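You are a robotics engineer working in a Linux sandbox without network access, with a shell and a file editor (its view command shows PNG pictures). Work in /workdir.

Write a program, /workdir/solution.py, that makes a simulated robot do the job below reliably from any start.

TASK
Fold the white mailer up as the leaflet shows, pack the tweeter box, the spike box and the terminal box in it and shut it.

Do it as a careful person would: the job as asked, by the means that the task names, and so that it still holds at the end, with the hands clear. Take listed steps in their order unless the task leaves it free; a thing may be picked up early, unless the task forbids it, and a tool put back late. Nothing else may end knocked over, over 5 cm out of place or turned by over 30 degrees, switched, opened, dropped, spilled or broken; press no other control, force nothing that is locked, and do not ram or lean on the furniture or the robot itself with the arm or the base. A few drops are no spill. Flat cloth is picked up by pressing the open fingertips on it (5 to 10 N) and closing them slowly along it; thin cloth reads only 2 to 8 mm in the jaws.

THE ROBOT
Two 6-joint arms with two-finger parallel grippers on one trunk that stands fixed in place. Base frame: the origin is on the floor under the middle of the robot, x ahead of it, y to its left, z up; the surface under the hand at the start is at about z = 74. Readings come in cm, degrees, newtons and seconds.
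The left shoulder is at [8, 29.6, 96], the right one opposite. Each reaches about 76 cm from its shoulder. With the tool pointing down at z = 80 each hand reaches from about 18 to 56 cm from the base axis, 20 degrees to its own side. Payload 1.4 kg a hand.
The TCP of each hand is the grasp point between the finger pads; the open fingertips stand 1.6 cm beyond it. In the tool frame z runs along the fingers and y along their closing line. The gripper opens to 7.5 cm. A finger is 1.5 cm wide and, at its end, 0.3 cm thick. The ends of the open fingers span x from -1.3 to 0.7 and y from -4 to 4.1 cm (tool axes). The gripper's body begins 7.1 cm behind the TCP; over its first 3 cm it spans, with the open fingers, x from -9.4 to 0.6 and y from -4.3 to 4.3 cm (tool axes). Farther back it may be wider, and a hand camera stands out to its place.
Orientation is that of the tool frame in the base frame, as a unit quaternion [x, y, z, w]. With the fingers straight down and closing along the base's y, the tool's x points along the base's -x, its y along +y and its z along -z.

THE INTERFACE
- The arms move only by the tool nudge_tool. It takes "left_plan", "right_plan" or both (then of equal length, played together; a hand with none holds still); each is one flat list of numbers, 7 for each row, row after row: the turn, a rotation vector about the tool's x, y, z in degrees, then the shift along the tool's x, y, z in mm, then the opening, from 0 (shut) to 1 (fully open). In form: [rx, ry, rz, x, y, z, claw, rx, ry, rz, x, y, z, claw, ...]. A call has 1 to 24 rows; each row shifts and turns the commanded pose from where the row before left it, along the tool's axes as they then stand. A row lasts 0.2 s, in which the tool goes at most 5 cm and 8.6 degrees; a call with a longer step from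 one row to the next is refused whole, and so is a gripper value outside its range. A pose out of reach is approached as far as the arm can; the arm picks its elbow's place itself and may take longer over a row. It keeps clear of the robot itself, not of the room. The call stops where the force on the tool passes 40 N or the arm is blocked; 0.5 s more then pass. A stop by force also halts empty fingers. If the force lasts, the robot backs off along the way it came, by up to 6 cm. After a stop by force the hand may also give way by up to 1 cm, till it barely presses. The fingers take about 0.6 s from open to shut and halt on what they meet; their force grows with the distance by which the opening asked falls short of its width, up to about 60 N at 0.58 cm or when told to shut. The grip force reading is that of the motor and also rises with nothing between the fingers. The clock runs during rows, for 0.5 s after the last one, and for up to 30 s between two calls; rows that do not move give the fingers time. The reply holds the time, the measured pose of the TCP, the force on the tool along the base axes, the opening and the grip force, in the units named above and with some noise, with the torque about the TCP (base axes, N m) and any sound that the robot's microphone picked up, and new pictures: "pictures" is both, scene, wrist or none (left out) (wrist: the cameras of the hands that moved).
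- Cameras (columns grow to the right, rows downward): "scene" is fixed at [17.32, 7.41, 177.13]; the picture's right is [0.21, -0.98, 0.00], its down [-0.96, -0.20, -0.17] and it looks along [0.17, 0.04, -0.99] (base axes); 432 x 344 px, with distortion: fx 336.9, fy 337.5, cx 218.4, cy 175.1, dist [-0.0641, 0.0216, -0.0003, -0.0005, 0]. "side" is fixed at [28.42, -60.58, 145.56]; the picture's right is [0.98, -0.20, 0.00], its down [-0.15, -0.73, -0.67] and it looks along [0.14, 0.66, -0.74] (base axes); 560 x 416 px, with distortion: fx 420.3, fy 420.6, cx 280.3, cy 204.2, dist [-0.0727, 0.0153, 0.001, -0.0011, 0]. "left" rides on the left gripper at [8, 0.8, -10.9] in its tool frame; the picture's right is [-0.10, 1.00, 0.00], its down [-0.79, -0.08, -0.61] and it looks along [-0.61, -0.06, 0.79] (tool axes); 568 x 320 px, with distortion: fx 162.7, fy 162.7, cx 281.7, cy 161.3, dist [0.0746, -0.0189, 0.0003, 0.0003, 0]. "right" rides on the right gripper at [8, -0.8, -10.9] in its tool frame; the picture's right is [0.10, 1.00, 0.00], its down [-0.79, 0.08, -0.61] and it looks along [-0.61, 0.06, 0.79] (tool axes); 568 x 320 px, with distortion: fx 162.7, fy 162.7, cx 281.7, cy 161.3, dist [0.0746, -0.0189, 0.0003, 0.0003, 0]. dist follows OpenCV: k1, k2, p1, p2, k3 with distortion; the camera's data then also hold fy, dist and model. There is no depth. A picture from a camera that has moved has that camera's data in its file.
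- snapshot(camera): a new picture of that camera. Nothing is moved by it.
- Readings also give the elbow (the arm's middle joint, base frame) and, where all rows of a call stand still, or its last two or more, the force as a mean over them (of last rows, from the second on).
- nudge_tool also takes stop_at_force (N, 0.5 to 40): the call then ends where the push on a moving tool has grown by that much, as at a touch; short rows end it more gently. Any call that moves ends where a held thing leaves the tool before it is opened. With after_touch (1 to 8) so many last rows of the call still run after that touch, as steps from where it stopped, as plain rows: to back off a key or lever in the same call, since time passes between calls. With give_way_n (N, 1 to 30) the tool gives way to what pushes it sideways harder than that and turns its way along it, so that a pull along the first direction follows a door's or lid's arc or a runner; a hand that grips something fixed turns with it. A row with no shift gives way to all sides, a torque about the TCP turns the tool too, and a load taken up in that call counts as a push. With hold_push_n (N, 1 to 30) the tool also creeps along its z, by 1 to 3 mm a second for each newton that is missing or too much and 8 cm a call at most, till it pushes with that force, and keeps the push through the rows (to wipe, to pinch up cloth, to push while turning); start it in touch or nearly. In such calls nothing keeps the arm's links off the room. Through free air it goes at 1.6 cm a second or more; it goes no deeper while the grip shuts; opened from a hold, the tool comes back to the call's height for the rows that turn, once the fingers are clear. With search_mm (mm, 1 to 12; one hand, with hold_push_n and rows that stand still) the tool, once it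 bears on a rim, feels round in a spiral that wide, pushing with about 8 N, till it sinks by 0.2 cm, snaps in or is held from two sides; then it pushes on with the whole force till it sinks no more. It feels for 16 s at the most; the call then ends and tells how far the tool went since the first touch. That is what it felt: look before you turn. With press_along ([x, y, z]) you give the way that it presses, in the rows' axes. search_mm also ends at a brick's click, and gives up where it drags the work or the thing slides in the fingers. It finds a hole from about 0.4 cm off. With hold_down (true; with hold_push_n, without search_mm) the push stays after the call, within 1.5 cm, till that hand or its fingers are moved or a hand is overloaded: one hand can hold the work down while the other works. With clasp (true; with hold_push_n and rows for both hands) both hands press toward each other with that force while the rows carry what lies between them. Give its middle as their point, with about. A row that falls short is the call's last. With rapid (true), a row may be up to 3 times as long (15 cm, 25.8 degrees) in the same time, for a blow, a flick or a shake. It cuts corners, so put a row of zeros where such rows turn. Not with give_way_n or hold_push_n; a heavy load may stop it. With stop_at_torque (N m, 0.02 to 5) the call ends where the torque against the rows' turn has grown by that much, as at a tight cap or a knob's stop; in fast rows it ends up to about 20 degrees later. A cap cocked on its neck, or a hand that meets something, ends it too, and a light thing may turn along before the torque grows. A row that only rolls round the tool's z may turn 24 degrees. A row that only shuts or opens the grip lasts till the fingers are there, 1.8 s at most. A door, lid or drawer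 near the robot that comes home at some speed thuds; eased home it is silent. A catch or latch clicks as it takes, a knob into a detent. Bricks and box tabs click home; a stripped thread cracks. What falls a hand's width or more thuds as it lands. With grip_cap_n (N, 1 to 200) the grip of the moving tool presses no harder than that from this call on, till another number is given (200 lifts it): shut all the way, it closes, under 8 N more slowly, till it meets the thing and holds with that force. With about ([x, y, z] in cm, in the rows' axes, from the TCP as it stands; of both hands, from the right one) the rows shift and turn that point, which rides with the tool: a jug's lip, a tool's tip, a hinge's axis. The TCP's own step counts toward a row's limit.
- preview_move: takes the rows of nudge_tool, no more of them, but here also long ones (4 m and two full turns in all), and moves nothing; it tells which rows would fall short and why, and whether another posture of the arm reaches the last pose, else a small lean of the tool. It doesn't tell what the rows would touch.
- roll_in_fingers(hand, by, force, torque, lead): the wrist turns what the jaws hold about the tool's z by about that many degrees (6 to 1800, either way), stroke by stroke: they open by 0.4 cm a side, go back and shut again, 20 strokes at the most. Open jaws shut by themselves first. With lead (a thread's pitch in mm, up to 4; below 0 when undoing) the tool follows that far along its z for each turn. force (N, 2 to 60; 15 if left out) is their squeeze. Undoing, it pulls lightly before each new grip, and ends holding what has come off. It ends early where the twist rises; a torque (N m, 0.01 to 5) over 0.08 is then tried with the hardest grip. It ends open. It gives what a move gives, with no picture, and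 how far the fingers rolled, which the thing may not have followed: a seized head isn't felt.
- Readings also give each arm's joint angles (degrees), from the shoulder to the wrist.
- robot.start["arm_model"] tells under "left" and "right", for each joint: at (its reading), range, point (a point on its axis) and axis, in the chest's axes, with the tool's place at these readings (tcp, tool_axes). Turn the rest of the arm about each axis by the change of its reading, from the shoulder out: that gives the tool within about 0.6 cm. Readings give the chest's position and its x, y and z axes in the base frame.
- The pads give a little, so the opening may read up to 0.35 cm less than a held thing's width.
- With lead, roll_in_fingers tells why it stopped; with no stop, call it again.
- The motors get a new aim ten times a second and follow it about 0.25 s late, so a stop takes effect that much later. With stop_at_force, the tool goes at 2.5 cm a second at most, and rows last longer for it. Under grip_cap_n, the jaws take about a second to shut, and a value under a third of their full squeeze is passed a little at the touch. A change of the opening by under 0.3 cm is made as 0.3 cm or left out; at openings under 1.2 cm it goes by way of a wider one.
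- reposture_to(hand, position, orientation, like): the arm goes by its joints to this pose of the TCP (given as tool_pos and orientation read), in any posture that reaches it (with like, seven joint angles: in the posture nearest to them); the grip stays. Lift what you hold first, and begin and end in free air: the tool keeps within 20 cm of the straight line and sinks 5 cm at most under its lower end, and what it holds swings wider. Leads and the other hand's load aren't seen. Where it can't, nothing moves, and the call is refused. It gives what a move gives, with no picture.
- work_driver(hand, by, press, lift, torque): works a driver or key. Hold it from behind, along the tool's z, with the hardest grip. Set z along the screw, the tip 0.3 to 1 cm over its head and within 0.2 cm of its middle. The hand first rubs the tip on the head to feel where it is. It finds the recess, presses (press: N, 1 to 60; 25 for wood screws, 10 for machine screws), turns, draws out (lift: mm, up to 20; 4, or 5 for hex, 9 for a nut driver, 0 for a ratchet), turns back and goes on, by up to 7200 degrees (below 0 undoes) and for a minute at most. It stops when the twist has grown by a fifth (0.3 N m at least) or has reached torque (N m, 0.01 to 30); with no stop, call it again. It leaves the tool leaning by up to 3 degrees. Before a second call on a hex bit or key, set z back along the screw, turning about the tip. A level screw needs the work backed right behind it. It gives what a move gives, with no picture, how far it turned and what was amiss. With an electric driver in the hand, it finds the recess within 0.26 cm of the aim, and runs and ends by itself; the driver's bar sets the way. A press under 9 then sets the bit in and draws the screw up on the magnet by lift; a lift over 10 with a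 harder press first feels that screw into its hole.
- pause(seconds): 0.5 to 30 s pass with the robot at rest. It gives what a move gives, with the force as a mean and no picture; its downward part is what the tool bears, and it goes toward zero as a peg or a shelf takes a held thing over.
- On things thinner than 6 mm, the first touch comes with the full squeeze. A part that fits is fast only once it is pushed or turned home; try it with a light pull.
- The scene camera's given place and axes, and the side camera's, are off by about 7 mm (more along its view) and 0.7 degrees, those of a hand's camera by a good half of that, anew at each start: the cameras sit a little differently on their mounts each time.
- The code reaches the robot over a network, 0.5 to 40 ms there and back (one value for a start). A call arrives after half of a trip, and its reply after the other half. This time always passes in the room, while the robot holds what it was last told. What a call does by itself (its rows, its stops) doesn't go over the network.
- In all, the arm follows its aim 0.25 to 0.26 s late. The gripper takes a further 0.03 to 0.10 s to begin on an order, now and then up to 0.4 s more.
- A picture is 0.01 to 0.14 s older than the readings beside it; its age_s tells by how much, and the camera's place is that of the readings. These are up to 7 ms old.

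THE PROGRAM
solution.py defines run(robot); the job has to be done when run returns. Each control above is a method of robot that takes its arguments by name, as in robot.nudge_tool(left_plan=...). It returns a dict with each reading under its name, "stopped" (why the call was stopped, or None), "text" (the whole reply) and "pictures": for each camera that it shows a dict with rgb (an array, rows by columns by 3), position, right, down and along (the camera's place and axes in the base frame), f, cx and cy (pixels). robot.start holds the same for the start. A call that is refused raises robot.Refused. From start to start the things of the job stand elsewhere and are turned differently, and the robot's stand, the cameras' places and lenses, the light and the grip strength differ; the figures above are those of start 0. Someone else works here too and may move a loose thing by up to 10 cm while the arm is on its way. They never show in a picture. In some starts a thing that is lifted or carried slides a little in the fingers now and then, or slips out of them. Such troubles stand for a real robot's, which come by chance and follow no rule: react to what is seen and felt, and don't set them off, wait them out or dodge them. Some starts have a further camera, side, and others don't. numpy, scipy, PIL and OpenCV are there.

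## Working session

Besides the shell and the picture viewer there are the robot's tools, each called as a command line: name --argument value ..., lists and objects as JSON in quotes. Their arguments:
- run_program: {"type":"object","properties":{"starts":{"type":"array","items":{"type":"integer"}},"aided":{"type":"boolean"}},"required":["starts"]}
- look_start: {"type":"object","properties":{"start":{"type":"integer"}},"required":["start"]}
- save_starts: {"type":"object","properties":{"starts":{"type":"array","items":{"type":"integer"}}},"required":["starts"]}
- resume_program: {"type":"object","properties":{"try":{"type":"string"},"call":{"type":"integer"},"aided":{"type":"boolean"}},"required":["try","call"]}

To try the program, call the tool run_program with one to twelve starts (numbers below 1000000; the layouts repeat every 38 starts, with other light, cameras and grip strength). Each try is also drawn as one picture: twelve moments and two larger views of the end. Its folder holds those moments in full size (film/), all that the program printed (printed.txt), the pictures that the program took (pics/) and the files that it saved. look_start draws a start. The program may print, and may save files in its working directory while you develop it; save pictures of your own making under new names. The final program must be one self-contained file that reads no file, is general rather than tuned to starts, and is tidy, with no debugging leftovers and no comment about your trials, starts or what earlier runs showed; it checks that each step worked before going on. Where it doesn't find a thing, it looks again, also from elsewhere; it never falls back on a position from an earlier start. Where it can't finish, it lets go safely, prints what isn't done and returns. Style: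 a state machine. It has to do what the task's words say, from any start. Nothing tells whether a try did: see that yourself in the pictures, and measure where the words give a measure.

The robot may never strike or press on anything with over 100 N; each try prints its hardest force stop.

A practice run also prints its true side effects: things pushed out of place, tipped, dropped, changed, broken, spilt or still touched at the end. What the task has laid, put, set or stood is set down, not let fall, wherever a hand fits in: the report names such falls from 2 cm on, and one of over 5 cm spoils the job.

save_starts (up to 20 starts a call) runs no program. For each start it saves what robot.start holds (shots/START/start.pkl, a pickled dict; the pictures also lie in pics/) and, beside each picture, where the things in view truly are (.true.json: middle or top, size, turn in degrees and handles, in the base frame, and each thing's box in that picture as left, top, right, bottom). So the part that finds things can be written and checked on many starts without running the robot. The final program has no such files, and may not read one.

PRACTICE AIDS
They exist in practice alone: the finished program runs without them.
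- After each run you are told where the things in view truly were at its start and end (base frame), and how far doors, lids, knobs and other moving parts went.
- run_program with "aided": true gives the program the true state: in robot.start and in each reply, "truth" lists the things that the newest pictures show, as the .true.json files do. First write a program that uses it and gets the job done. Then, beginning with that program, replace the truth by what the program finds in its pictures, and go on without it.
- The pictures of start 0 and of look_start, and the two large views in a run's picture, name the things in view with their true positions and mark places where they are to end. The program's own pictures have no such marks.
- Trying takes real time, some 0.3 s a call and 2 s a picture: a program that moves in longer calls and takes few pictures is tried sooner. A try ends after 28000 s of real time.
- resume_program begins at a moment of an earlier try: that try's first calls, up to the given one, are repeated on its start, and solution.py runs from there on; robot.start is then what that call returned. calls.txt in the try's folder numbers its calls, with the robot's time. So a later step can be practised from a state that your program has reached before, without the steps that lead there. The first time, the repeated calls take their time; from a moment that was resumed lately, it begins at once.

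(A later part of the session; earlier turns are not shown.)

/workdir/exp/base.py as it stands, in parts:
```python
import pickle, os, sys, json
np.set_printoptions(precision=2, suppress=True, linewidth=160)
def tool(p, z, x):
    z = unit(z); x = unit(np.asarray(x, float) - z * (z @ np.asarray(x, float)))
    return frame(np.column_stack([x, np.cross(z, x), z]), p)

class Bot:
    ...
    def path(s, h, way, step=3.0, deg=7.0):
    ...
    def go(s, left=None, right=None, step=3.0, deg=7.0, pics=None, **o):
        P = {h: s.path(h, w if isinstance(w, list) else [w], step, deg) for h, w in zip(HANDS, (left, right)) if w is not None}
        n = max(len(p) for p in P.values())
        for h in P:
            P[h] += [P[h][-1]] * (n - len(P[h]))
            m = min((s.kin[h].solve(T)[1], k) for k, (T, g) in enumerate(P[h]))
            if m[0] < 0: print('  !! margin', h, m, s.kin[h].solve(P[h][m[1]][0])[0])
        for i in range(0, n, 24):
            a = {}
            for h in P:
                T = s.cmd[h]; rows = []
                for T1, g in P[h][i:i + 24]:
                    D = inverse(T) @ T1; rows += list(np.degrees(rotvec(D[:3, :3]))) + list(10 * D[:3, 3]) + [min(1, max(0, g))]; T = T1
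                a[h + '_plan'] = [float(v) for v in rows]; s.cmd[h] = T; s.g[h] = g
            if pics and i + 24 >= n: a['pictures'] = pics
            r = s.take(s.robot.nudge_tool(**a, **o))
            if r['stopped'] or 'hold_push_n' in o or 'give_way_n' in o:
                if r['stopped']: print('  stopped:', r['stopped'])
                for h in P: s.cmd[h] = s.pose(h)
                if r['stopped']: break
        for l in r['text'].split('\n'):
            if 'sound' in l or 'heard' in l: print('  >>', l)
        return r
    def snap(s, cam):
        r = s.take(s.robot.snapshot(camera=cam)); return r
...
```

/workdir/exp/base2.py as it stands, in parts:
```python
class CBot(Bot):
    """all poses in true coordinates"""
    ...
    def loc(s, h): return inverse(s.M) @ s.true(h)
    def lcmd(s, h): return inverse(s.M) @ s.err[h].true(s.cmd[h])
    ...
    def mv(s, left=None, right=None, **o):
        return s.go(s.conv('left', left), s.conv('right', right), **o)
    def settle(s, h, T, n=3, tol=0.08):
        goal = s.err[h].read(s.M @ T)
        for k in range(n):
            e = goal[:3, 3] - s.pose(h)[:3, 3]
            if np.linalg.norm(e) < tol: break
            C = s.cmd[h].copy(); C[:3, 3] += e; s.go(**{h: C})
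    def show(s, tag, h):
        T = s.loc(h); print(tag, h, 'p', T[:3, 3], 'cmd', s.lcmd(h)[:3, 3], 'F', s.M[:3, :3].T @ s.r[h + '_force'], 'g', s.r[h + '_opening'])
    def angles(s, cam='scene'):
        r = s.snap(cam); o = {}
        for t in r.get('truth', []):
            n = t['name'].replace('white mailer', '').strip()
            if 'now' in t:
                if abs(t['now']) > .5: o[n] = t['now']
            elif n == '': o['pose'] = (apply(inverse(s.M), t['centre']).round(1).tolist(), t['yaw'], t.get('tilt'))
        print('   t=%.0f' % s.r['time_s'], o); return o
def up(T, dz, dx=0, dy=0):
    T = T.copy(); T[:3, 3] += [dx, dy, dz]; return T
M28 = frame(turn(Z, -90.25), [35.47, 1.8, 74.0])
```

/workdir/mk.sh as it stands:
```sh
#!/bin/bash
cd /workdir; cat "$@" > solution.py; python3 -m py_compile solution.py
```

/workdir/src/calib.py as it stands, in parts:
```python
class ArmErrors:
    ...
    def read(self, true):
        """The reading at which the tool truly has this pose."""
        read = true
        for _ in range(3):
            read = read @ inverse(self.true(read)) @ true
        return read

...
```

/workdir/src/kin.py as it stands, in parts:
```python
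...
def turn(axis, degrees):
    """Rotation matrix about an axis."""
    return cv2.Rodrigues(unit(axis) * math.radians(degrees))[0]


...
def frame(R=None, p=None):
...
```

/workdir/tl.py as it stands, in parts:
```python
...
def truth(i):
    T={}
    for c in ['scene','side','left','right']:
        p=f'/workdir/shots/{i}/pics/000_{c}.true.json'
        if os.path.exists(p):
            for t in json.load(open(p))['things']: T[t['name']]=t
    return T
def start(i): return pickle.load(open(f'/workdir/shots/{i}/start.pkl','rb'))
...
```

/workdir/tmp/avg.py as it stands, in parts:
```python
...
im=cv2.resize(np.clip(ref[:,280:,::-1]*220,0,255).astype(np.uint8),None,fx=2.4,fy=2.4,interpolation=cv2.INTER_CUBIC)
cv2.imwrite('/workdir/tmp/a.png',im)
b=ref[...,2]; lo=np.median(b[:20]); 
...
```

```bash
cd /workdir; cat runs/005*/printed.txt | cut -c1-250
```

```text
  stopped: stopped in row 16 (right hand): the force on the tool changed by as much as was asked; the commanded pose now lies on the row's line, as far along as the tool got
[1. 0. 0.] 0 down in tool [0. 0. 1.] support 1.87 F [0.7, 0.8, 1.3] read-cmd
  stopped: stopped in row 16 (right hand): the force on the tool changed by as much as was asked; the commanded pose now lies on the row's line, as far along as the tool got
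[1. 0. 0.] 10 down in tool [ 0.17 -0.02  0.98] support 1.95 F [0.1, -1.2, 1.2] read-cmd
  stopped: stopped in row 15 (right hand): the force on the tool changed by as much as was asked; the commanded pose now lies on the row's line, as far along as the tool got
[1. 0. 0.] 20 down in tool [ 0.35 -0.01  0.94] support 1.98 F [-0.1, -0.2, 1.1] read-cmd
  stopped: stopped in row 12 (right hand): the force on the tool changed by as much as was asked; the commanded pose now lies on the row's line, as far along as the tool got
[1. 0. 0.] 30 down in tool [ 0.5  -0.    0.86] support 1.96 F [0.1, -1.0, 1.9] read-cmd
  stopped: stopped in row 13 (right hand): the force on the tool changed by as much as was asked; the commanded pose now lies on the row's line, as far along as the tool got
[1. 0. 0.] 42 down in tool [ 0.68 -0.02  0.74] support 1.90 F [-0.7, 0.1, 0.2] read-cmd
  stopped: stopped in row 18 (right hand): the force on the tool changed by as much as was asked; the commanded pose now lies on the row's line, as far along as the tool got
[1. 0. 0.] -12 down in tool [-0.2   0.    0.98] support 1.99 F [2.5, 0.5, -0.4] read-cmd
  !! margin right (np.float64(-7.365315558713121), 1) [30.03 82.51 24.8  95.37 76.01 26.66]
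  !! margin right (np.float64(-5.742628974059102), 0) [30.04 83.46 25.47 93.74 76.01 26.67]
  stopped: stopped in row 15 (right hand): the force on the tool changed by as much as was asked; the commanded pose now lies on the row's line, as far along as the tool got
[1. 0. 0.] -25 down in tool [-0.39  0.    0.92] support 2.01 F [1.2, 0.5, -0.1] read-cmd
  !! margin right (np.float64(-0.5024581293835126), 0) [30.33 76.   36.27 88.5  76.99 27.34]
  stopped: stopped in row 17 (right hand): the force on the tool changed by as much as was asked; the commanded pose now lies on the row's line, as far along as the tool got
[0. 1. 0.] 15 down in tool [ 0.01 -0.27  0.96] support 1.85 F [0.8, 0.9, 1.0] read-cmd
  stopped: stopped in row 15 (right hand): the force on the tool changed by as much as was asked; the commanded pose now lies on the row's line, as far along as the tool got
[0. 1. 0.] 30 down in tool [-0.01 -0.5   0.86] support 1.73 F [0.4, -0.8, -0.1] read-cmd
  stopped: stopped in row 18 (right hand): the force on the tool changed by as much as was asked; the commanded pose now lies on the row's line, as far along as the tool got
[0. 1. 0.] -15 down in tool [-0.01  0.26  0.97] support 1.88 F [0.6, 1.3, 0.2] read-cmd
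  !! margin right (np.float64(-4.8980426775807615), 2) [ 42.14  77.92  31.1   92.9  110.35  45.22]
  !! margin right (np.float64(-3.202111925299647), 0) [ 42.16  78.81  31.9   91.2  110.34  45.23]
  stopped: stopped in row 17 (right hand): the force on the tool changed by as much as was asked; the commanded pose now lies on the row's line, as far along as the tool got
[0. 1. 0.] -30 down in tool [0.   0.47 0.88] support 2.18 F [-2.1, -1.5, 0.3] read-cmd
  !! margin right (np.float64(-50.12404358214499), 3) [ 45.74  91.91  13.78 115.61 120.86  56.54]
  !! margin right (np.float64(-49.20679998901924), 0) [ 45.76  93.09  13.78 114.45 120.84  56.56]
[0. 1. 0.] -50 down in tool [0.   0.48 0.88] support 1.75 F [-0.5, -1.4, 1.3] read-cmd
  !! margin right (np.float64(-37.50313929653711), 0) [ 45.19  93.26  13.78 108.8  118.33  53.45]
[1. 0. 0.] 0 down in tool [ 0.01 -0.36  0.93] support 1.78 F [-1.1, -2.2, 3.0] read-cmd
```

```bash
cd /workdir; sed -i 's/-90.25/-89.8/' exp/base2.py; sed -i "s/if r\['stopped'\]: print('  stopped:', r\['stopped'\])/if r['stopped'] and 'as much as was asked' not in r['stopped']: print('  stopped:', r['stopped'])/" exp/base.py
cat >> exp/base2.py <<'E'
def tip(p, z, x, y=0.0):
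    T = tool(p, z, x); T[:3, 3] -= T[:3, :3] @ np.array([0, y, 1.6]); return T
def touch(b, h, T, f=4):
    b.mv(**{h: [up(T, 1.2)]}); b.settle(h, up(T, 1.2), 1)
    b.mv(**{h: [up(b.lcmd(h), -2.4)]}, step=.12, stop_at_force=f)
    dz = b.loc(h)[2, 3] - T[2, 3]; print('touch', h, 'dz %.2f' % dz); return dz
E
cat > exp/e3.py <<'E'
def run(robot):
    b = CBot(robot, 28, M28)
    H = tip([-5, 2, .28], [.3, 0, -1], -X)
    P = lambda y, z: tip([5, y, z], -Z, X)
    b.mv(left=[(up(H, 8), 0)], right=[(P(-14, 8), 0)], step=4)
    touch(b, 'left', H); b.show('touch', 'left')
    for k in range(2):
        b.mv(left=up(b.lcmd('left'), -.5)); b.show('press', 'left')
    dz = touch(b, 'right', P(-14.2, 0)); b.show('touch', 'right')
    for y in (-13.6, -13.3, -13.0, -12.7):
        b.mv(right=P(y, dz)); b.show('in', 'right')
    b.angles('side')
    for a in (5, 10, 20, 30):
        r = 6.8; b.mv(right=P(-5.9 - r * math.cos(math.radians(a)), dz + r * math.sin(math.radians(a))), step=.3); b.show('arc', 'right'); b.angles('side')
    b.mv(right=P(-9.5, 4), step=.4); b.show('arc', 'right'); b.angles('side')
    b.mv(right=P(-12.5, 2), step=.6); b.angles('side')
    b.mv(right=[P(-13.8, .8), P(-12, .8), P(-11, 2.5), P(-9, 5), P(-6.4, 5)], step=.6); b.show('arc', 'right'); b.angles('side')
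    b.mv(right=P(-13.5, 4), step=1); b.angles('side')
E
./mk.sh src/kin.py src/calib.py exp/base.py exp/base2.py exp/e3.py
```

```text
(no output)
```

run_program --starts '[28]' --aided true

```text
start 28: the program ran to its end; ended at 29 s after 30 calls; force stops 0; side effects: mailer is still touched; picture: runs/006_start28/film.png
truly, at the start (base frame, cm): white mailer middle [35.5, 1.8, 74.1], turned -90.0 degrees; tweeter box middle [50.2, 34.7, 74.9], turned 11.0 degrees; white mailer inside top [35.9, 1.8, 74.3], turned -90.0 degrees; spike box middle [58.6, -23.6, 74.8], turned 80.0 degrees; terminal box middle [41.7, -29.9, 74.8], turned 43.0 degrees; white mailer left outer wall middle [35.4, 15.8, 74.1], turned to -0.0 degrees (shut 90.0, open 0.0); white mailer left front ear middle [26.0, 14.4, 74.1], turned to -0.0 degrees (shut 90.0, open 0.0); white mailer left wall top middle [35.4, 19.8, 74.1], turned to 0.0 degrees (shut 90.0, open 0.0); red lead middle [36.4, -63.0, 74.3]; white mailer front wall middle [25.9, 1.8, 74.1], turned to -0.0 degrees (shut 90.0, open 0.0); white mailer left back ear middle [44.8, 14.5, 74.1], turned to 0.0 degrees (shut 90.0, open 0.0); white mailer left inner wall middle [35.4, 23.7, 74.1], turned to 0.0 degrees (shut 90.0, open 0.0); white mailer back wall middle [45.0, 1.8, 74.1], turned to -0.0 degrees (shut 90.0, open 0.0); red plug middle [48.8, -60.6, 74.7], turned -90.0 degrees; red plug middle [48.8, -65.4, 74.7], turned -90.0 degrees; white mailer right front ear middle [26.1, -10.9, 74.1], turned to -0.0 degrees (shut 90.0, open 0.0)
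truly, at the end (base frame, cm): white mailer middle [35.7, 1.7, 74.1], turned -89.0 degrees; tweeter box middle [50.2, 34.7, 74.9], turned 11.0 degrees; white mailer inside top [36.1, 1.7, 74.3], turned -89.0 degrees; spike box middle [58.6, -23.6, 74.8], turned 80.0 degrees; terminal box middle [41.7, -29.9, 74.8], turned 43.0 degrees; white mailer front wall middle [26.2, 1.5, 74.2], turned to 0.9 degrees (shut 90.0, open 0.0); white mailer left outer wall middle [35.4, 15.7, 74.1], turned to 0.0 degrees (shut 90.0, open 0.0); white mailer back wall middle [45.3, 1.9, 74.1], turned to 0.0 degrees (shut 90.0, open 0.0); white mailer right front ear middle [26.6, -11.2, 74.2], turned to 0.0 degrees (shut 90.0, open 0.0); white mailer left back ear middle [44.9, 14.5, 74.2], turned to 0.0 degrees (shut 90.0, open 0.0); white mailer left wall top middle [35.3, 19.7, 74.2], turned to -0.0 degrees (shut 90.0, open 0.0); white mailer left front ear middle [26.0, 14.1, 74.2], turned to 0.0 degrees (shut 90.0, open 0.0); white mailer left inner wall middle [35.2, 23.6, 74.2], turned to -0.0 degrees (shut 90.0, open 0.0); white mailer right outer wall middle [36.0, -12.3, 74.1], turned to 0.0 degrees (shut 90.0, open 0.0); white mailer lid middle [54.7, 2.1, 74.2], turned to -0.0 degrees (shut 90.0, open 0.0); white mailer left lid wing middle [54.4, 14.0, 74.2], turned to 0.0 degrees (shut 90.0, open 0.0)
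truly, parts that move: white mailer left outer wall turns from 90 (shut) to 0 (open) degrees: -0 at the start, -0 to -0 on the way, 0 at the end; white mailer left front ear turns from 90 (shut) to 0 (open) degrees: -0 at the start, -0 to -0 on the way, 0 at the end; white mailer left wall top turns from 90 (shut) to 0 (open) degrees: 0 at the start, 0 to 0 on the way, -0 at the end; white mailer front wall turns from 90 (shut) to 0 (open) degrees: -0 at the start, -0 to 0.9 on the way, 0.9 at the end; white mailer left back ear turns from 90 (shut) to 0 (open) degrees: 0 at the start, 0 to 0 on the way, 0 at the end; white mailer left inner wall turns from 90 (shut) to 0 (open) degrees: 0 at the start, 0 to 0 on the way, -0 at the end; white mailer back wall turns from 90 (shut) to 0 (open) degrees: -0 at the start, -0 to -0 on the way, 0 at the end; white mailer right front ear turns from 90 (shut) to 0 (open) degrees: -0 at the start, -0 to -0 on the way, 0 at the end
touch left dz 0.14
touch left p [-5.51  2.06  1.96] cmd [-5.51  2.06  1.96] F [ 0.7 -0.1  0.5] g 0.0
press left p [-5.48  2.03  1.91] cmd [-5.51  2.06  1.46] F [-1.   0.1  2.8] g 0.0
press left p [-5.45  2.01  1.87] cmd [-5.51  2.06  0.96] F [-0.5 -1.1  5.4] g 0.0
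touch right dz -1.43
touch right p [  5.14 -14.29   0.17] cmd [  5.27 -14.31  -0.21] F [0.3 0.1 1.4] g 0.0
in right p [  4.91 -13.83   0.35] cmd [  5.   -13.6    0.17] F [ 2.2  -1.31  0.8 ] g 0.0
in right p [  4.95 -13.69   0.37] cmd [  5.   -13.3    0.17] F [ 0.8 -0.7  0.4] g 0.0
in right p [  4.96 -13.66   0.38] cmd [  5.   -13.     0.17] F [ 0.29 -2.6   0.6 ] g 0.0
in right p [  5.13 -13.45   0.36] cmd [  5.   -12.7    0.17] F [ 0.99 -2.9   0.9 ] g 0.0
   t=20 {'pose': ([0.0, 0.1, 0.1], -89.0, 0)}
arc right p [  5.27 -13.37   0.52] cmd [  5.   -12.67   0.76] F [-0.4 -1.3 -1.6] g 0.0
   t=21 {'pose': ([0.1, 0.2, 0.1], -89.0, 0)}
arc right p [  5.36 -13.32   0.82] cmd [  5.   -12.6    1.35] F [-0.4 -0.3 -0.9] g 0.0
   t=22 {'pose': ([0.1, 0.2, 0.1], -89.0, 0)}
arc right p [  5.4  -13.11   1.84] cmd [  5.   -12.29   2.5 ] F [-0.31 -1.6  -1.5 ] g 0.0
   t=23 {'pose': ([0.1, 0.2, 0.1], -89.0, 0)}
arc right p [  5.29 -12.46   3.  ] cmd [  5.   -11.79   3.57] F [-0.3 -0.5 -1.4] g 0.0
   t=24 {'pose': ([0.1, 0.2, 0.1], -89.0, 0), 'front wall': 0.9}
arc right p [  5.32 -11.96   3.48] cmd [ 5.  -9.5  5.6] F [-0.8 -1.1 -1.3] g 0.0
   t=26 {'pose': ([0.1, 0.2, 0.1], -89.0, 0), 'front wall': 0.9}
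   t=28 {'pose': ([0.1, 0.2, 0.1], -89.0, 0), 'front wall': 0.9}
arc right p [  4.67 -14.72   1.94] cmd [ 5.  -6.4  6.6] F [-0.7 -0.1  1.1] g 0.0
   t=28 {'pose': ([0.1, 0.2, 0.1], -89.0, 0), 'front wall': 0.9}
   t=29 {'pose': ([0.1, 0.2, 0.1], -89.0, 0), 'front wall': 0.9}
```

```bash
cd /workdir; python3 - <<'E'
s=open('exp/base.py').read()
s=s.replace("""            if 'sound' in l or 'heard' in l: print('  >>', l)""","""            if not re.match(r'(time_s|chest|(left|right)(_| joints allow))', l) and 'as much as was asked' not in l: print('  >>', l[:260])""").replace('import pickle,','import re, pickle,')
open('exp/base.py','w').write(s)
E
cat >> exp/base2.py <<'E'
def repose(b, cam='scene'):
    r = b.snap(cam); T = {t['name']: t for t in r['truth']}; m = T['white mailer']
    A = []; B = []
    for n, a in {'front wall': (0, -5.9), 'back wall': (0, 5.9), 'left outer wall': (-10.33, 0), 'right outer wall': (10.33, 0)}.items():
        if 'white mailer ' + n in T: A.append(a); B.append(T['white mailer ' + n]['pivot'][:2])
    A = np.array(A + [(0, 0)]); B = np.array(B + [m['centre'][:2]]); a = A - A.mean(0); c = B - B.mean(0)
    th = np.degrees(np.arctan2((a[:, 0] * c[:, 1] - a[:, 1] * c[:, 0]).sum(), (a * c).sum())) if len(A) > 2 else m['yaw']
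    R = turn(Z, th); b.M = frame(R, np.r_[B.mean(0) - R[:2, :2] @ A.mean(0), 74]); print('mailer', b.M[:2, 3], th)
E
cat > exp/e3.py <<'E'
def run(robot):
    b = CBot(robot, 28, M28)
    H = tip([-6, 2, .28], [.3, 0, -1], -Y)
    P = lambda y, z: tip([7, y, z], -Z, -X)
    b.mv(left=[(up(H, 8), 0)], right=[(P(-12, 8), 0)], step=4)
    touch(b, 'left', H)
    b.mv(left=up(b.lcmd('left'), -1)); b.show('press', 'left')
    b.mv(left=up(b.lcmd('left'), 0, 0, 4), step=.5); b.show('drag', 'left')
    b.mv(left=up(b.lcmd('left'), -1.5, 0, -.3)); b.show('press', 'left')
    repose(b)
    dz = touch(b, 'right', P(-14.2, 0)); b.show('touch', 'right')
    for y in (-13.3, -12.7, -12.2):
        b.mv(right=P(y, dz)); b.show('in', 'right')
    b.angles('side')
    for a in (5, 10, 20, 30):
        r = 6.3; b.mv(right=P(-5.9 - r * math.cos(math.radians(a)), dz + r * math.sin(math.radians(a))), step=.3); b.show('arc', 'right'); b.angles('side')
    b.mv(right=P(-9.5, 4), step=.4); b.show('arc', 'right'); b.angles('side')
    b.mv(right=P(-12.5, 2), step=.6); b.angles('side')
    b.mv(right=[P(-13.8, .8), P(-12, .8), P(-11, 2.5), P(-9, 5), P(-6.4, 5)], step=.6); b.show('arc', 'right'); b.angles('side')
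    b.mv(right=P(-13.5, 4), step=1); b.angles('side')
E
./mk.sh src/kin.py src/calib.py exp/base.py exp/base2.py exp/e3.py
```

```text
(no output)
```

run_program --starts '[28]' --aided true

```text
start 28: the program ran to its end; ended at 39 s after 31 calls; force stops 0; side effects: mailer is still touched; picture: runs/007_start28/film.png
truly, at the start (base frame, cm): white mailer middle [35.5, 1.8, 74.1], turned -90.0 degrees; tweeter box middle [50.2, 34.7, 74.9], turned 11.0 degrees; white mailer inside top [35.9, 1.8, 74.3], turned -90.0 degrees; spike box middle [58.6, -23.6, 74.8], turned 80.0 degrees; terminal box middle [41.7, -29.9, 74.8], turned 43.0 degrees; white mailer left outer wall middle [35.4, 15.8, 74.1], turned to -0.0 degrees (shut 90.0, open 0.0); white mailer left front ear middle [26.0, 14.4, 74.1], turned to -0.0 degrees (shut 90.0, open 0.0); white mailer left wall top middle [35.4, 19.8, 74.1], turned to 0.0 degrees (shut 90.0, open 0.0); red lead middle [36.4, -63.0, 74.3]; white mailer front wall middle [25.9, 1.8, 74.1], turned to -0.0 degrees (shut 90.0, open 0.0); white mailer left back ear middle [44.8, 14.5, 74.1], turned to 0.0 degrees (shut 90.0, open 0.0); white mailer left inner wall middle [35.4, 23.7, 74.1], turned to 0.0 degrees (shut 90.0, open 0.0); white mailer back wall middle [45.0, 1.8, 74.1], turned to -0.0 degrees (shut 90.0, open 0.0); red plug middle [48.8, -60.6, 74.7], turned -90.0 degrees; red plug middle [48.8, -65.4, 74.7], turned -90.0 degrees; white mailer right front ear middle [26.1, -10.9, 74.1], turned to -0.0 degrees (shut 90.0, open 0.0)
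truly, at the end (base frame, cm): white mailer middle [37.2, 1.5, 74.1], turned -92.0 degrees; tweeter box middle [50.2, 34.7, 74.9], turned 11.0 degrees; white mailer inside top [37.6, 1.4, 74.3], turned -92.0 degrees; spike box middle [58.6, -23.6, 74.8], turned 80.0 degrees; terminal box middle [41.7, -29.9, 74.8], turned 43.0 degrees; white mailer left outer wall middle [37.6, 15.4, 74.1], turned to 0.0 degrees (shut 90.0, open 0.0); white mailer left back ear middle [47.0, 13.8, 74.2], turned to 0.0 degrees (shut 90.0, open 0.0); white mailer back wall middle [46.8, 1.2, 74.1], turned to 0.0 degrees (shut 90.0, open 0.0); white mailer left wall top middle [37.7, 19.4, 74.2], turned to 0.0 degrees (shut 90.0, open 0.0); white mailer left front ear middle [28.2, 14.4, 74.2], turned to 0.0 degrees (shut 90.0, open 0.0); white mailer front wall middle [27.7, 1.7, 74.2], turned to 0.0 degrees (shut 90.0, open 0.0); white mailer left inner wall middle [37.9, 23.4, 74.2], turned to 0.0 degrees (shut 90.0, open 0.0); white mailer left lid wing middle [56.5, 12.8, 74.2], turned to 0.0 degrees (shut 90.0, open 0.0); white mailer right front ear middle [27.4, -10.9, 74.2], turned to -0.0 degrees (shut 90.0, open 0.0); white mailer lid middle [56.1, 0.9, 74.2], turned to -0.0 degrees (shut 90.0, open 0.0); white mailer right wall top middle [36.7, -16.5, 74.2], turned to 0.0 degrees (shut 90.0, open 0.0)
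truly, parts that move: white mailer left outer wall turns from 90 (shut) to 0 (open) degrees: -0 at the start, -0 to -0 on the way, 0 at the end; white mailer left front ear turns from 90 (shut) to 0 (open) degrees: -0 at the start, -0 to -0 on the way, 0 at the end; white mailer left wall top turns from 90 (shut) to 0 (open) degrees: 0 at the start, 0 to 0 on the way, 0 at the end; white mailer front wall turns from 90 (shut) to 0 (open) degrees: -0 at the start, -0 to -0 on the way, 0 at the end; white mailer left back ear turns from 90 (shut) to 0 (open) degrees: 0 at the start, 0 to 0 on the way, 0 at the end; white mailer left inner wall turns from 90 (shut) to 0 (open) degrees: 0 at the start, 0 to 0 on the way, 0 at the end; white mailer back wall turns from 90 (shut) to 0 (open) degrees: -0 at the start, -0 to -0 on the way, 0 at the end; white mailer right front ear turns from 90 (shut) to 0 (open) degrees: -0 at the start, -0 to -0 on the way, -0 at the end
ees)
  !! margin right (np.float64(-31.07393273221669), 20) [ 58.49  43.4  126.63  10.24  88.25 149.07]
touch right dz 4.43
touch right p [ 12.29 -12.98   6.03] cmd [  1.55 -15.44  -5.75] F [-0.1 -0.   0.4] g 0.0
  !! margin right (np.float64(-29.220198259951104), 0) [ 56.63  37.62 129.05  13.63  88.26 147.22]
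in right p [ 16.99 -10.21  17.  ] cmd [  7.   -13.3    6.03] F [-0.89 -0.33 -0.7 ] g 0.0
  !! margin right (np.float64(-19.95777594003792), 0) [ 47.37  16.19 131.32  32.95  88.34 137.96]
in right p [16.99 -9.48 17.34] cmd [  7.   -12.7    6.03] F [ 0.34 -1.39  0.3 ] g 0.0
  !! margin right (np.float64(-19.171868035729574), 0) [ 46.59  16.78 130.5   33.18  88.35 137.17]
in right p [16.96 -9.03 17.35] cmd [  7.   -12.2    6.03] F [-1.21  0.47  0.3 ] g 0.0
   t=22 {'pose': ([-0.0, -0.0, 0.1], -92.0, 0)}
  !! margin right (np.float64(-19.145868193589877), 0) [ 46.56  16.34 130.26  33.86  88.36 137.15]
arc right p [16.96 -9.06 17.63] cmd [  7.   -12.18   6.58] F [-0.7  -0.12 -0.8 ] g 0.0
   t=23 {'pose': ([-0.0, -0.0, 0.1], -92.0, 0)}
  !! margin right (np.float64(-19.057010672815125), 0) [ 46.47  15.5  129.72  35.23  88.36 137.06]
arc right p [16.94 -9.01 18.13] cmd [  7.   -12.1    7.13] F [-0.99 -0.53 -0.3 ] g 0.0
   t=24 {'pose': ([-0.0, -0.0, 0.1], -92.0, 0)}
  !! margin right (np.float64(-18.87764413619638), 0) [ 46.29  14.78 129.07  36.59  88.36 136.88]
arc right p [16.91 -8.68 19.29] cmd [  7.   -11.82   8.19] F [ 0.03 -0.9  -0.5 ] g 0.0
   t=25 {'pose': ([-0.0, -0.0, 0.1], -92.0, 0)}
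  !! margin right (np.float64(-18.34768948183853), 0) [ 45.76  13.63 127.54  39.27  88.37 136.35]
arc right p [16.96 -8.23 20.51] cmd [  7.   -11.36   9.18] F [ 0.44 -1.29 -1.2 ] g 0.0
   t=27 {'pose': ([-0.0, -0.0, 0.1], -92.0, 0)}
  !! margin right (np.float64(-17.56438699167913), 0) [ 44.98  13.7  126.25  40.48  88.38 135.56]
arc right p [16.38 -6.2  17.13] cmd [ 7.  -9.5  5.6] F [ 0.41 -0.29  1.1 ] g 0.0
   t=30 {'pose': ([-0.0, -0.0, 0.1], -92.0, 0)}
  !! margin right (np.float64(-19.707788550555705), 6) [ 47.12  20.8  132.65  27.05  88.35 137.71]
   t=32 {'pose': ([-0.0, -0.0, 0.1], -92.0, 0)}
  !! margin right (np.float64(-21.86046827815477), 3) [ 49.28  21.85 135.36  23.3   88.32 139.86]
arc right p [15.96 -3.23 18.02] cmd [ 7.  -6.4  6.6] F [ 0.44 -1.39  0.4 ] g 0.0
   t=37 {'pose': ([-0.0, -0.0, 0.1], -92.0, 0)}
  !! margin right (np.float64(-21.267357729920207), 7) [ 48.68  16.02 132.92  31.51  88.33 139.27]
   t=39 {'pose': ([-0.0, -0.0, 0.1], -92.0, 0)}
```

```bash
cd /workdir; cat > mock.py <<'E'
"""offline kinematic stand-in for the robot: python3 mock.py START [log.pkl]"""
import sys, pickle, os, numpy as np
from scipy.spatial.transform import Rotation as Rot
sys.path.insert(0,'/workdir'); import solution as S, tl
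class Mock:
    class Refused(Exception): pass
    def __init__(s, st):
        s.st=st; s.start=tl.start(st); s.r={k:v for k,v in s.start.items() if k not in('arm_model',)}; s.r['text']=''
        s.T={h:S.frame(Rot.from_quat(s.r[h+'_orientation']).as_matrix(),s.r[h+'_tool_pos']) for h in S.HANDS}
        s.r['truth']=list(tl.truth(st).values()); s.calls=0
    def nudge_tool(s, left_plan=None, right_plan=None, **o):
        s.r['stopped']=None; s.calls+=1
        for h,p in zip(S.HANDS,(left_plan,right_plan)):
            if p is None: continue
            p=np.reshape(p,(-1,7)); assert len(p)<=24
            if 'stop_at_force' in o: p=p[:max(1,len(p)//2)]; s.r['stopped']='the force on the tool changed by as much as was asked'
            for row in p:
                assert np.linalg.norm(row[:3])<=8.6 and np.linalg.norm(row[3:6])<=50, row
                s.T[h]=s.T[h]@S.frame(Rot.from_rotvec(np.radians(row[:3])).as_matrix(),row[3:6]/10); s.r[h+'_opening']=7.5*row[6]
            s.r[h+'_tool_pos']=list(s.T[h][:3,3]); s.r[h+'_orientation']=list(Rot.from_matrix(s.T[h][:3,:3]).as_quat())
        s.r['time_s']+=.5+.2*len(p if p is not None else np.reshape(left_plan,(-1,7)))
        return dict(s.r)
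    def snapshot(s,camera): return dict(s.r)
    def pause(s,seconds): return dict(s.r)
os.chdir('/workdir/tmp'); m=Mock(int(sys.argv[1])); S.run(m); print('mock done',m.calls,'calls',m.r['time_s'])
E
sed -i "s/if m\[0\] < 0: print('  !! margin', h, m, s.kin\[h\].solve(P\[h\]\[m\[1\]\]\[0\])\[0\])/if m[0] < 0: print('  !! margin', h, m, s.kin[h].solve(P[h][m[1]][0])[0]); assert m[0] > -3/" exp/base.py
sed -i 's/P = lambda y, z: tip(\[7, y, z\], -Z, -X)/P = lambda y, z: tip([7, y, z], [-.3, 0, -1], X)/; s/up(b.lcmd(.left.), 0, 0, 4)/up(b.lcmd("left"), 0, 0, 6)/' exp/e3.py
cat > mx.sh <<'E'
#!/bin/bash
cd /workdir; ./mk.sh src/kin.py src/calib.py exp/base.py exp/base2.py exp/$1.py; python3 mock.py ${2:-28} 2>&1 | grep -a '!!\|Error\|line \|mock done'
E
chmod +x mx.sh; ./mx.sh e3
```

```text
mock done 19 calls 34.49999999999999
```

run_program --starts '[28]' --aided true

```text
start 28: the program ran to its end; ended at 36 s after 31 calls; force stops 0; side effects: mailer is still touched; picture: runs/008_start28/film.png
truly, at the start (base frame, cm): white mailer middle [35.5, 1.8, 74.1], turned -90.0 degrees; tweeter box middle [50.2, 34.7, 74.9], turned 11.0 degrees; white mailer inside top [35.9, 1.8, 74.3], turned -90.0 degrees; spike box middle [58.6, -23.6, 74.8], turned 80.0 degrees; terminal box middle [41.7, -29.9, 74.8], turned 43.0 degrees; white mailer left outer wall middle [35.4, 15.8, 74.1], turned to -0.0 degrees (shut 90.0, open 0.0); white mailer left front ear middle [26.0, 14.4, 74.1], turned to -0.0 degrees (shut 90.0, open 0.0); white mailer left wall top middle [35.4, 19.8, 74.1], turned to 0.0 degrees (shut 90.0, open 0.0); red lead middle [36.4, -63.0, 74.3]; white mailer front wall middle [25.9, 1.8, 74.1], turned to -0.0 degrees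 (shut 90.0, open 0.0); white mailer left back ear middle [44.8, 14.5, 74.1], turned to 0.0 degrees (shut 90.0, open 0.0); white mailer left inner wall middle [35.4, 23.7, 74.1], turned to 0.0 degrees (shut 90.0, open 0.0); white mailer back wall middle [45.0, 1.8, 74.1], turned to -0.0 degrees (shut 90.0, open 0.0); red plug middle [48.8, -60.6, 74.7], turned -90.0 degrees; red plug middle [48.8, -65.4, 74.7], turned -90.0 degrees; white mailer right front ear middle [26.1, -10.9, 74.1], turned to -0.0 degrees (shut 90.0, open 0.0)
truly, at the end (base frame, cm): white mailer middle [39.2, 1.4, 74.2], turned -92.0 degrees; tweeter box middle [50.2, 34.7, 74.9], turned 11.0 degrees; white mailer inside top [39.6, 1.4, 74.3], turned -92.0 degrees; spike box middle [58.6, -23.6, 74.8], turned 80.0 degrees; terminal box middle [41.7, -29.9, 74.8], turned 43.0 degrees; white mailer left outer wall middle [39.7, 15.4, 74.2], turned to 0.0 degrees (shut 90.0, open 0.0); white mailer right front ear middle [29.4, -10.9, 74.2], turned to 0.0 degrees (shut 90.0, open 0.0); white mailer left back ear middle [49.1, 13.7, 74.2], turned to 0.0 degrees (shut 90.0, open 0.0); white mailer back wall middle [48.8, 1.1, 74.1], turned to 0.0 degrees (shut 90.0, open 0.0); white mailer front wall middle [29.7, 1.8, 74.2], turned to -0.0 degrees (shut 90.0, open 0.0); white mailer left wall top middle [39.9, 19.4, 74.2], turned to 0.0 degrees (shut 90.0, open 0.0); white mailer left front ear middle [30.3, 14.4, 74.2], turned to 0.0 degrees (shut 90.0, open 0.0); white mailer left inner wall middle [40.0, 23.3, 74.2], turned to -0.0 degrees (shut 90.0, open 0.0); white mailer right outer wall middle [38.7, -12.6, 74.2], turned to -0.0 degrees (shut 90.0, open 0.0); white mailer left lid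 wing middle [58.6, 12.7, 74.2], turned to 0.0 degrees (shut 90.0, open 0.0); white mailer lid middle [58.2, 0.8, 74.1], turned to 0.0 degrees (shut 90.0, open 0.0)
truly, parts that move: white mailer left outer wall turns from 90 (shut) to 0 (open) degrees: -0 at the start, -0 to -0 on the way, 0 at the end; white mailer left front ear turns from 90 (shut) to 0 (open) degrees: -0 at the start, -0 to -0 on the way, 0 at the end; white mailer left wall top turns from 90 (shut) to 0 (open) degrees: 0 at the start, 0 to 0 on the way, 0 at the end; white mailer front wall turns from 90 (shut) to 0 (open) degrees: -0 at the start, -0 to -0 on the way, -0 at the end; white mailer left back ear turns from 90 (shut) to 0 (open) degrees: 0 at the start, 0 to 0 on the way, 0 at the end; white mailer left inner wall turns from 90 (shut) to 0 (open) degrees: 0 at the start, 0 to 0 on the way, -0 at the end; white mailer back wall turns from 90 (shut) to 0 (open) degrees: -0 at the start, -0 to -0 on the way, 0 at the end; white mailer right front ear turns from 90 (shut) to 0 (open) degrees: -0 at the start, -0 to -0 on the way, 0 at the end
touch left dz 0.05
press left p [-6.44  1.99  1.76] cmd [-6.41  1.94  0.86] F [-1.41 -1.5   3.5 ] g 0.0
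drag left p [-6.13  7.09  1.84] cmd [-6.41  7.94  0.86] F [-0.1 -0.2  3.6] g 0.0
press left p [-6.1   7.1   1.66] cmd [-6.41  7.64 -0.64] F [-2.6  -0.29 10.7 ] g 0.0
mailer [38.3   1.46] -93.33672966863894
touch right dz 0.43
touch right p [  7.65 -14.39   1.96] cmd [  7.65 -14.39   1.96] F [-0.19 -0.21  0.8 ] g 0.0
in right p [  7.24 -13.42   2.07] cmd [  7.46 -13.3    1.96] F [ 1.37 -1.22  0.3 ] g 0.0
in right p [  7.27 -13.03   1.97] cmd [  7.46 -12.7    1.96] F [ 1.54 -0.61  0.4 ] g 0.0
in right p [  7.36 -12.46   2.  ] cmd [  7.46 -12.2    1.96] F [ 1.23 -2.13  0.7 ] g 0.0
   t=20 {'pose': ([-0.1, 0.8, 0.2], -92.0, 0)}
arc right p [  7.46 -12.33   2.17] cmd [  7.46 -12.18   2.51] F [ 0.21 -0.19 -1.4 ] g 0.0
   t=21 {'pose': ([0.0, 0.9, 0.2], -92.0, 0)}
arc right p [  7.6  -12.36   2.53] cmd [  7.46 -12.1    3.06] F [-0.67 -0.54 -0.9 ] g 0.0
   t=22 {'pose': ([0.0, 0.9, 0.2], -92.0, 0)}
arc right p [  7.62 -12.03   3.45] cmd [  7.46 -11.82   4.12] F [-0.47 -0.53 -0.8 ] g 0.0
   t=23 {'pose': ([0.0, 0.9, 0.2], -92.0, 0)}
arc right p [  7.6  -11.5    4.47] cmd [  7.46 -11.36   5.11] F [-0.63  0.46 -0.5 ] g 0.0
   t=25 {'pose': ([0.0, 0.9, 0.2], -92.0, 0)}
arc right p [ 7.42 -9.4   5.56] cmd [ 7.46 -9.5   5.53] F [ 1.19 -1.43 -0.4 ] g 0.0
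   t=26 {'pose': ([0.0, 0.9, 0.2], -92.0, 0)}
   t=28 {'pose': ([0.0, 0.9, 0.2], -92.0, 0)}
arc right p [ 7.32 -6.33  6.71] cmd [ 7.46 -6.4   6.53] F [ 0.26 -0.99  0.9 ] g 0.0
   t=34 {'pose': ([0.0, 0.9, 0.2], -92.0, 0)}
   t=36 {'pose': ([0.0, 0.9, 0.2], -92.0, 0)}
```

```bash
cd /workdir; cat > exp/e3.py <<'E'
def run(robot):
    b = CBot(robot, 28, M28)
    H = tip([0, 2, .28], [.5, 0, -1], -X)
    P = lambda y, z: tip([0, y, z], [-.35, .15, -1], X)
    b.mv(left=[(up(H, 8), 0)], right=[(up(P(-14, 8), 0, 8), 0)], step=4)
    touch(b, 'left', H)
    b.mv(left=up(b.lcmd('left'), -1))
    b.mv(left=up(b.lcmd("left"), 0, 0, 4), step=.5)
    b.mv(left=up(b.lcmd('left'), -2.3, 0, -.6)); b.show('press', 'left')
    repose(b)
    dz = touch(b, 'right', P(-14.2, 0)) - .2; b.show('touch', 'right')
    for y in (-13.0, -12.3, -11.7):
        b.mv(right=P(y, dz)); b.show('in', 'right')
    b.angles('side')
    for a in (10, 20, 30):
        r = 5.8; b.mv(right=P(-5.9 - r * math.cos(math.radians(a)), dz + r * math.sin(math.radians(a))), step=.3); b.show('arc', 'right'); b.angles('side')
    b.mv(right=P(-9., 4), step=.4); b.show('arc', 'right'); b.angles('side')
    b.mv(right=P(-13.5, 2), step=.6); b.angles('side')
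E
./mx.sh e3
```

```text
mock done 16 calls 26.6
```

run_program --starts '[28]' --aided true

```text
start 28: the program ran to its end; ended at 27 s after 25 calls; force stops 0; side effects: mailer is still touched; picture: runs/009_start28/film.png
truly, at the start (base frame, cm): white mailer middle [35.5, 1.8, 74.1], turned -90.0 degrees; tweeter box middle [50.2, 34.7, 74.9], turned 11.0 degrees; white mailer inside top [35.9, 1.8, 74.3], turned -90.0 degrees; spike box middle [58.6, -23.6, 74.8], turned 80.0 degrees; terminal box middle [41.7, -29.9, 74.8], turned 43.0 degrees; white mailer left outer wall middle [35.4, 15.8, 74.1], turned to -0.0 degrees (shut 90.0, open 0.0); white mailer left front ear middle [26.0, 14.4, 74.1], turned to -0.0 degrees (shut 90.0, open 0.0); white mailer left wall top middle [35.4, 19.8, 74.1], turned to 0.0 degrees (shut 90.0, open 0.0); red lead middle [36.4, -63.0, 74.3]; white mailer front wall middle [25.9, 1.8, 74.1], turned to -0.0 degrees (shut 90.0, open 0.0); white mailer left back ear middle [44.8, 14.5, 74.1], turned to 0.0 degrees (shut 90.0, open 0.0); white mailer left inner wall middle [35.4, 23.7, 74.1], turned to 0.0 degrees (shut 90.0, open 0.0); white mailer back wall middle [45.0, 1.8, 74.1], turned to -0.0 degrees (shut 90.0, open 0.0); red plug middle [48.8, -60.6, 74.7], turned -90.0 degrees; red plug middle [48.8, -65.4, 74.7], turned -90.0 degrees; white mailer right front ear middle [26.1, -10.9, 74.1], turned to -0.0 degrees (shut 90.0, open 0.0)
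truly, at the end (base frame, cm): white mailer middle [37.8, 1.0, 74.2], turned -89.0 degrees; tweeter box middle [50.2, 34.7, 74.9], turned 11.0 degrees; white mailer inside top [38.2, 1.0, 74.3], turned -89.0 degrees; spike box middle [58.6, -23.6, 74.8], turned 80.0 degrees; terminal box middle [41.7, -29.9, 74.8], turned 43.0 degrees; white mailer front wall middle [28.3, 0.8, 74.2], turned to -0.0 degrees (shut 90.0, open 0.0); white mailer back wall middle [47.4, 1.2, 74.1], turned to 0.0 degrees (shut 90.0, open 0.0); white mailer right front ear middle [28.6, -11.8, 74.2], turned to 0.0 degrees (shut 90.0, open 0.0); white mailer left outer wall middle [37.5, 15.0, 74.2], turned to -0.0 degrees (shut 90.0, open 0.0); white mailer left back ear middle [47.0, 13.8, 74.2], turned to 0.0 degrees (shut 90.0, open 0.0); white mailer left front ear middle [28.2, 13.5, 74.2], turned to 0.0 degrees (shut 90.0, open 0.0); white mailer right outer wall middle [38.0, -13.0, 74.2], turned to -0.0 degrees (shut 90.0, open 0.0); white mailer right back ear middle [47.4, -11.5, 74.2], turned to 0.0 degrees (shut 90.0, open 0.0); white mailer lid middle [56.7, 1.3, 74.1], turned to 0.0 degrees (shut 90.0, open 0.0); white mailer left wall top middle [37.5, 19.0, 74.2], turned to 0.0 degrees (shut 90.0, open 0.0); white mailer right wall top middle [38.1, -17.0, 74.2], turned to 0.0 degrees (shut 90.0, open 0.0)
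truly, parts that move: white mailer left outer wall turns from 90 (shut) to 0 (open) degrees: -0 at the start, -0 to -0 on the way, -0 at the end; white mailer left front ear turns from 90 (shut) to 0 (open) degrees: -0 at the start, -0 to -0 on the way, 0 at the end; white mailer left wall top turns from 90 (shut) to 0 (open) degrees: 0 at the start, 0 to 0 on the way, 0 at the end; white mailer front wall turns from 90 (shut) to 0 (open) degrees: -0 at the start, -0 to -0 on the way, -0 at the end; white mailer left back ear turns from 90 (shut) to 0 (open) degrees: 0 at the start, 0 to 0 on the way, 0 at the end; white mailer left inner wall turns from 90 (shut) to 0 (open) degrees: 0 at the start, 0 to 0 on the way, 0 at the end; white mailer back wall turns from 90 (shut) to 0 (open) degrees: -0 at the start, -0 to -0 on the way, 0 at the end; white mailer right front ear turns from 90 (shut) to 0 (open) degrees: -0 at the start, -0 to -0 on the way, 0 at the end
touch left dz 0.24
press left p [-0.11  5.02  1.67] cmd [-0.74  5.33 -1.34] F [-4.01 -3.69 17.1 ] g 0.0
mailer [37.42  1.16] -89.67193612328478
touch right dz 0.46
touch right p [  0.01 -14.49   1.95] cmd [  0.01 -14.49   1.95] F [-0.3  0.1  1.7] g 0.0
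in right p [  0.55 -13.49   1.93] cmd [  0.52 -13.22   1.75] F [ 0.8 -0.7  0.3] g 0.0
in right p [  0.59 -13.28   1.93] cmd [  0.52 -12.52   1.75] F [ 2.89 -2.62  2.6 ] g 0.0
in right p [  0.79 -12.55   1.95] cmd [  0.52 -11.92   1.75] F [ 1.5  -0.51  0.2 ] g 0.0
   t=19 {'pose': ([0.1, 0.2, 0.2], -89.0, 0)}
arc right p [  0.67 -12.22   2.26] cmd [  0.52 -11.84   2.76] F [-0.1  0.4 -0.4] g 0.0
   t=20 {'pose': ([0.2, 0.4, 0.2], -89.0, 0)}
arc right p [  0.83 -12.04   3.08] cmd [  0.52 -11.57   3.73] F [-0.2 -0.3 -0.7] g 0.0
   t=22 {'pose': ([0.2, 0.4, 0.2], -89.0, 0)}
arc right p [  0.89 -11.55   3.94] cmd [  0.52 -11.15   4.65] F [ 0.69 -1.   -1.3 ] g 0.0
   t=23 {'pose': ([0.2, 0.4, 0.2], -89.0, 0)}
arc right p [ 0.78 -9.53  5.07] cmd [ 0.52 -9.22  5.5 ] F [ 0.8  0.2 -0.2] g 0.0
   t=25 {'pose': ([0.2, 0.4, 0.2], -89.0, 0)}
   t=27 {'pose': ([0.2, 0.4, 0.2], -89.0, 0)}
```

```bash
cd /workdir; cat > exp/e3.py <<'E'
def run(robot):
    b = CBot(robot, 28, M28)
    H = tip([0, 2, .28], [.5, 0, -1], -X)
    P = lambda y, z: tip([0, y, z], [-.35, .0, -1], X)
    b.mv(left=[(up(H, 8), 0)], right=[(up(P(-14, 8), 0, 8), 0)], step=4)
    touch(b, 'left', H)
    b.mv(left=up(b.lcmd('left'), -1))
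    b.mv(left=up(b.lcmd("left"), 0, 0, 4), step=.5)
    b.mv(left=up(b.lcmd('left'), -2.3, 0, -.6)); b.show('press', 'left')
    repose(b)
    dz = touch(b, 'right', P(-14.2, 0)); b.show('touch', 'right')
    for y in (-14.2, -13.0, -12.3, -11.7):
        b.mv(right=P(y, dz - .7), pics='wrist', step=.3); b.show('in', 'right')
    b.angles('side')
    for a in (10, 20, 30):
        r = 5.8; b.mv(right=P(-5.9 - r * math.cos(math.radians(a)), dz + r * math.sin(math.radians(a))), step=.3, pics='wrist'); b.show('arc', 'right'); b.angles('side')
    b.mv(right=P(-9., 4), step=.4, pics='wrist'); b.show('arc', 'right'); b.angles('side')
    b.mv(right=P(-13.5, 2), step=.6); b.angles('side')
E
./mx.sh e3
cat > mont.py <<'E'
"""mont.py RUN cam x0,y0,x1,y1|all scale cols [first:last]"""
import sys,glob,cv2,numpy as np,os
d=sorted(glob.glob(f'/workdir/runs/{sys.argv[1]}*'))[-1] if sys.argv[1]!='L' else sorted(glob.glob('/workdir/runs/*'))[-1]
fs=sorted(f for c in sys.argv[2].split(',') for f in (glob.glob(f'{d}/pics/*_{c}.png') if c!='film' else glob.glob(f'{d}/film/*.png')))
if len(sys.argv)>6:
    a=sys.argv[6]; fs=eval(f'fs[{a}]') if ':' in a else [fs[int(k)] for k in a.split(',')]
sc=float(sys.argv[4]);cols=int(sys.argv[5]);ims=[]
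for f in fs:
    im=cv2.imread(f)
    if 'left.' in f or 'right.' in f: im=im[::-1,::-1]
    if sys.argv[3]!='all': x0,y0,x1,y1=map(int,sys.argv[3].split(',')); im=im[y0:y1,x0:x1]
    im=cv2.resize(im,None,fx=sc,fy=sc,interpolation=cv2.INTER_CUBIC); cv2.putText(im,os.path.basename(f)[:-4],(3,14),0,.45,(0,0,255),1); ims.append(im)
H=max(i.shape[0] for i in ims);W=max(i.shape[1] for i in ims)
ims=[np.pad(i,((0,H-i.shape[0]),(0,W-i.shape[1]),(0,0))) for i in ims]
while len(ims)%cols: ims.append(ims[0]*0)
o=np.vstack([np.hstack(ims[k:k+cols]) for k in range(0,len(ims),cols)]); cv2.imwrite('/workdir/tmp/a.png',o); print(d,len(fs),o.shape)
E
```

```text
mock done 17 calls 29.700000000000006
```

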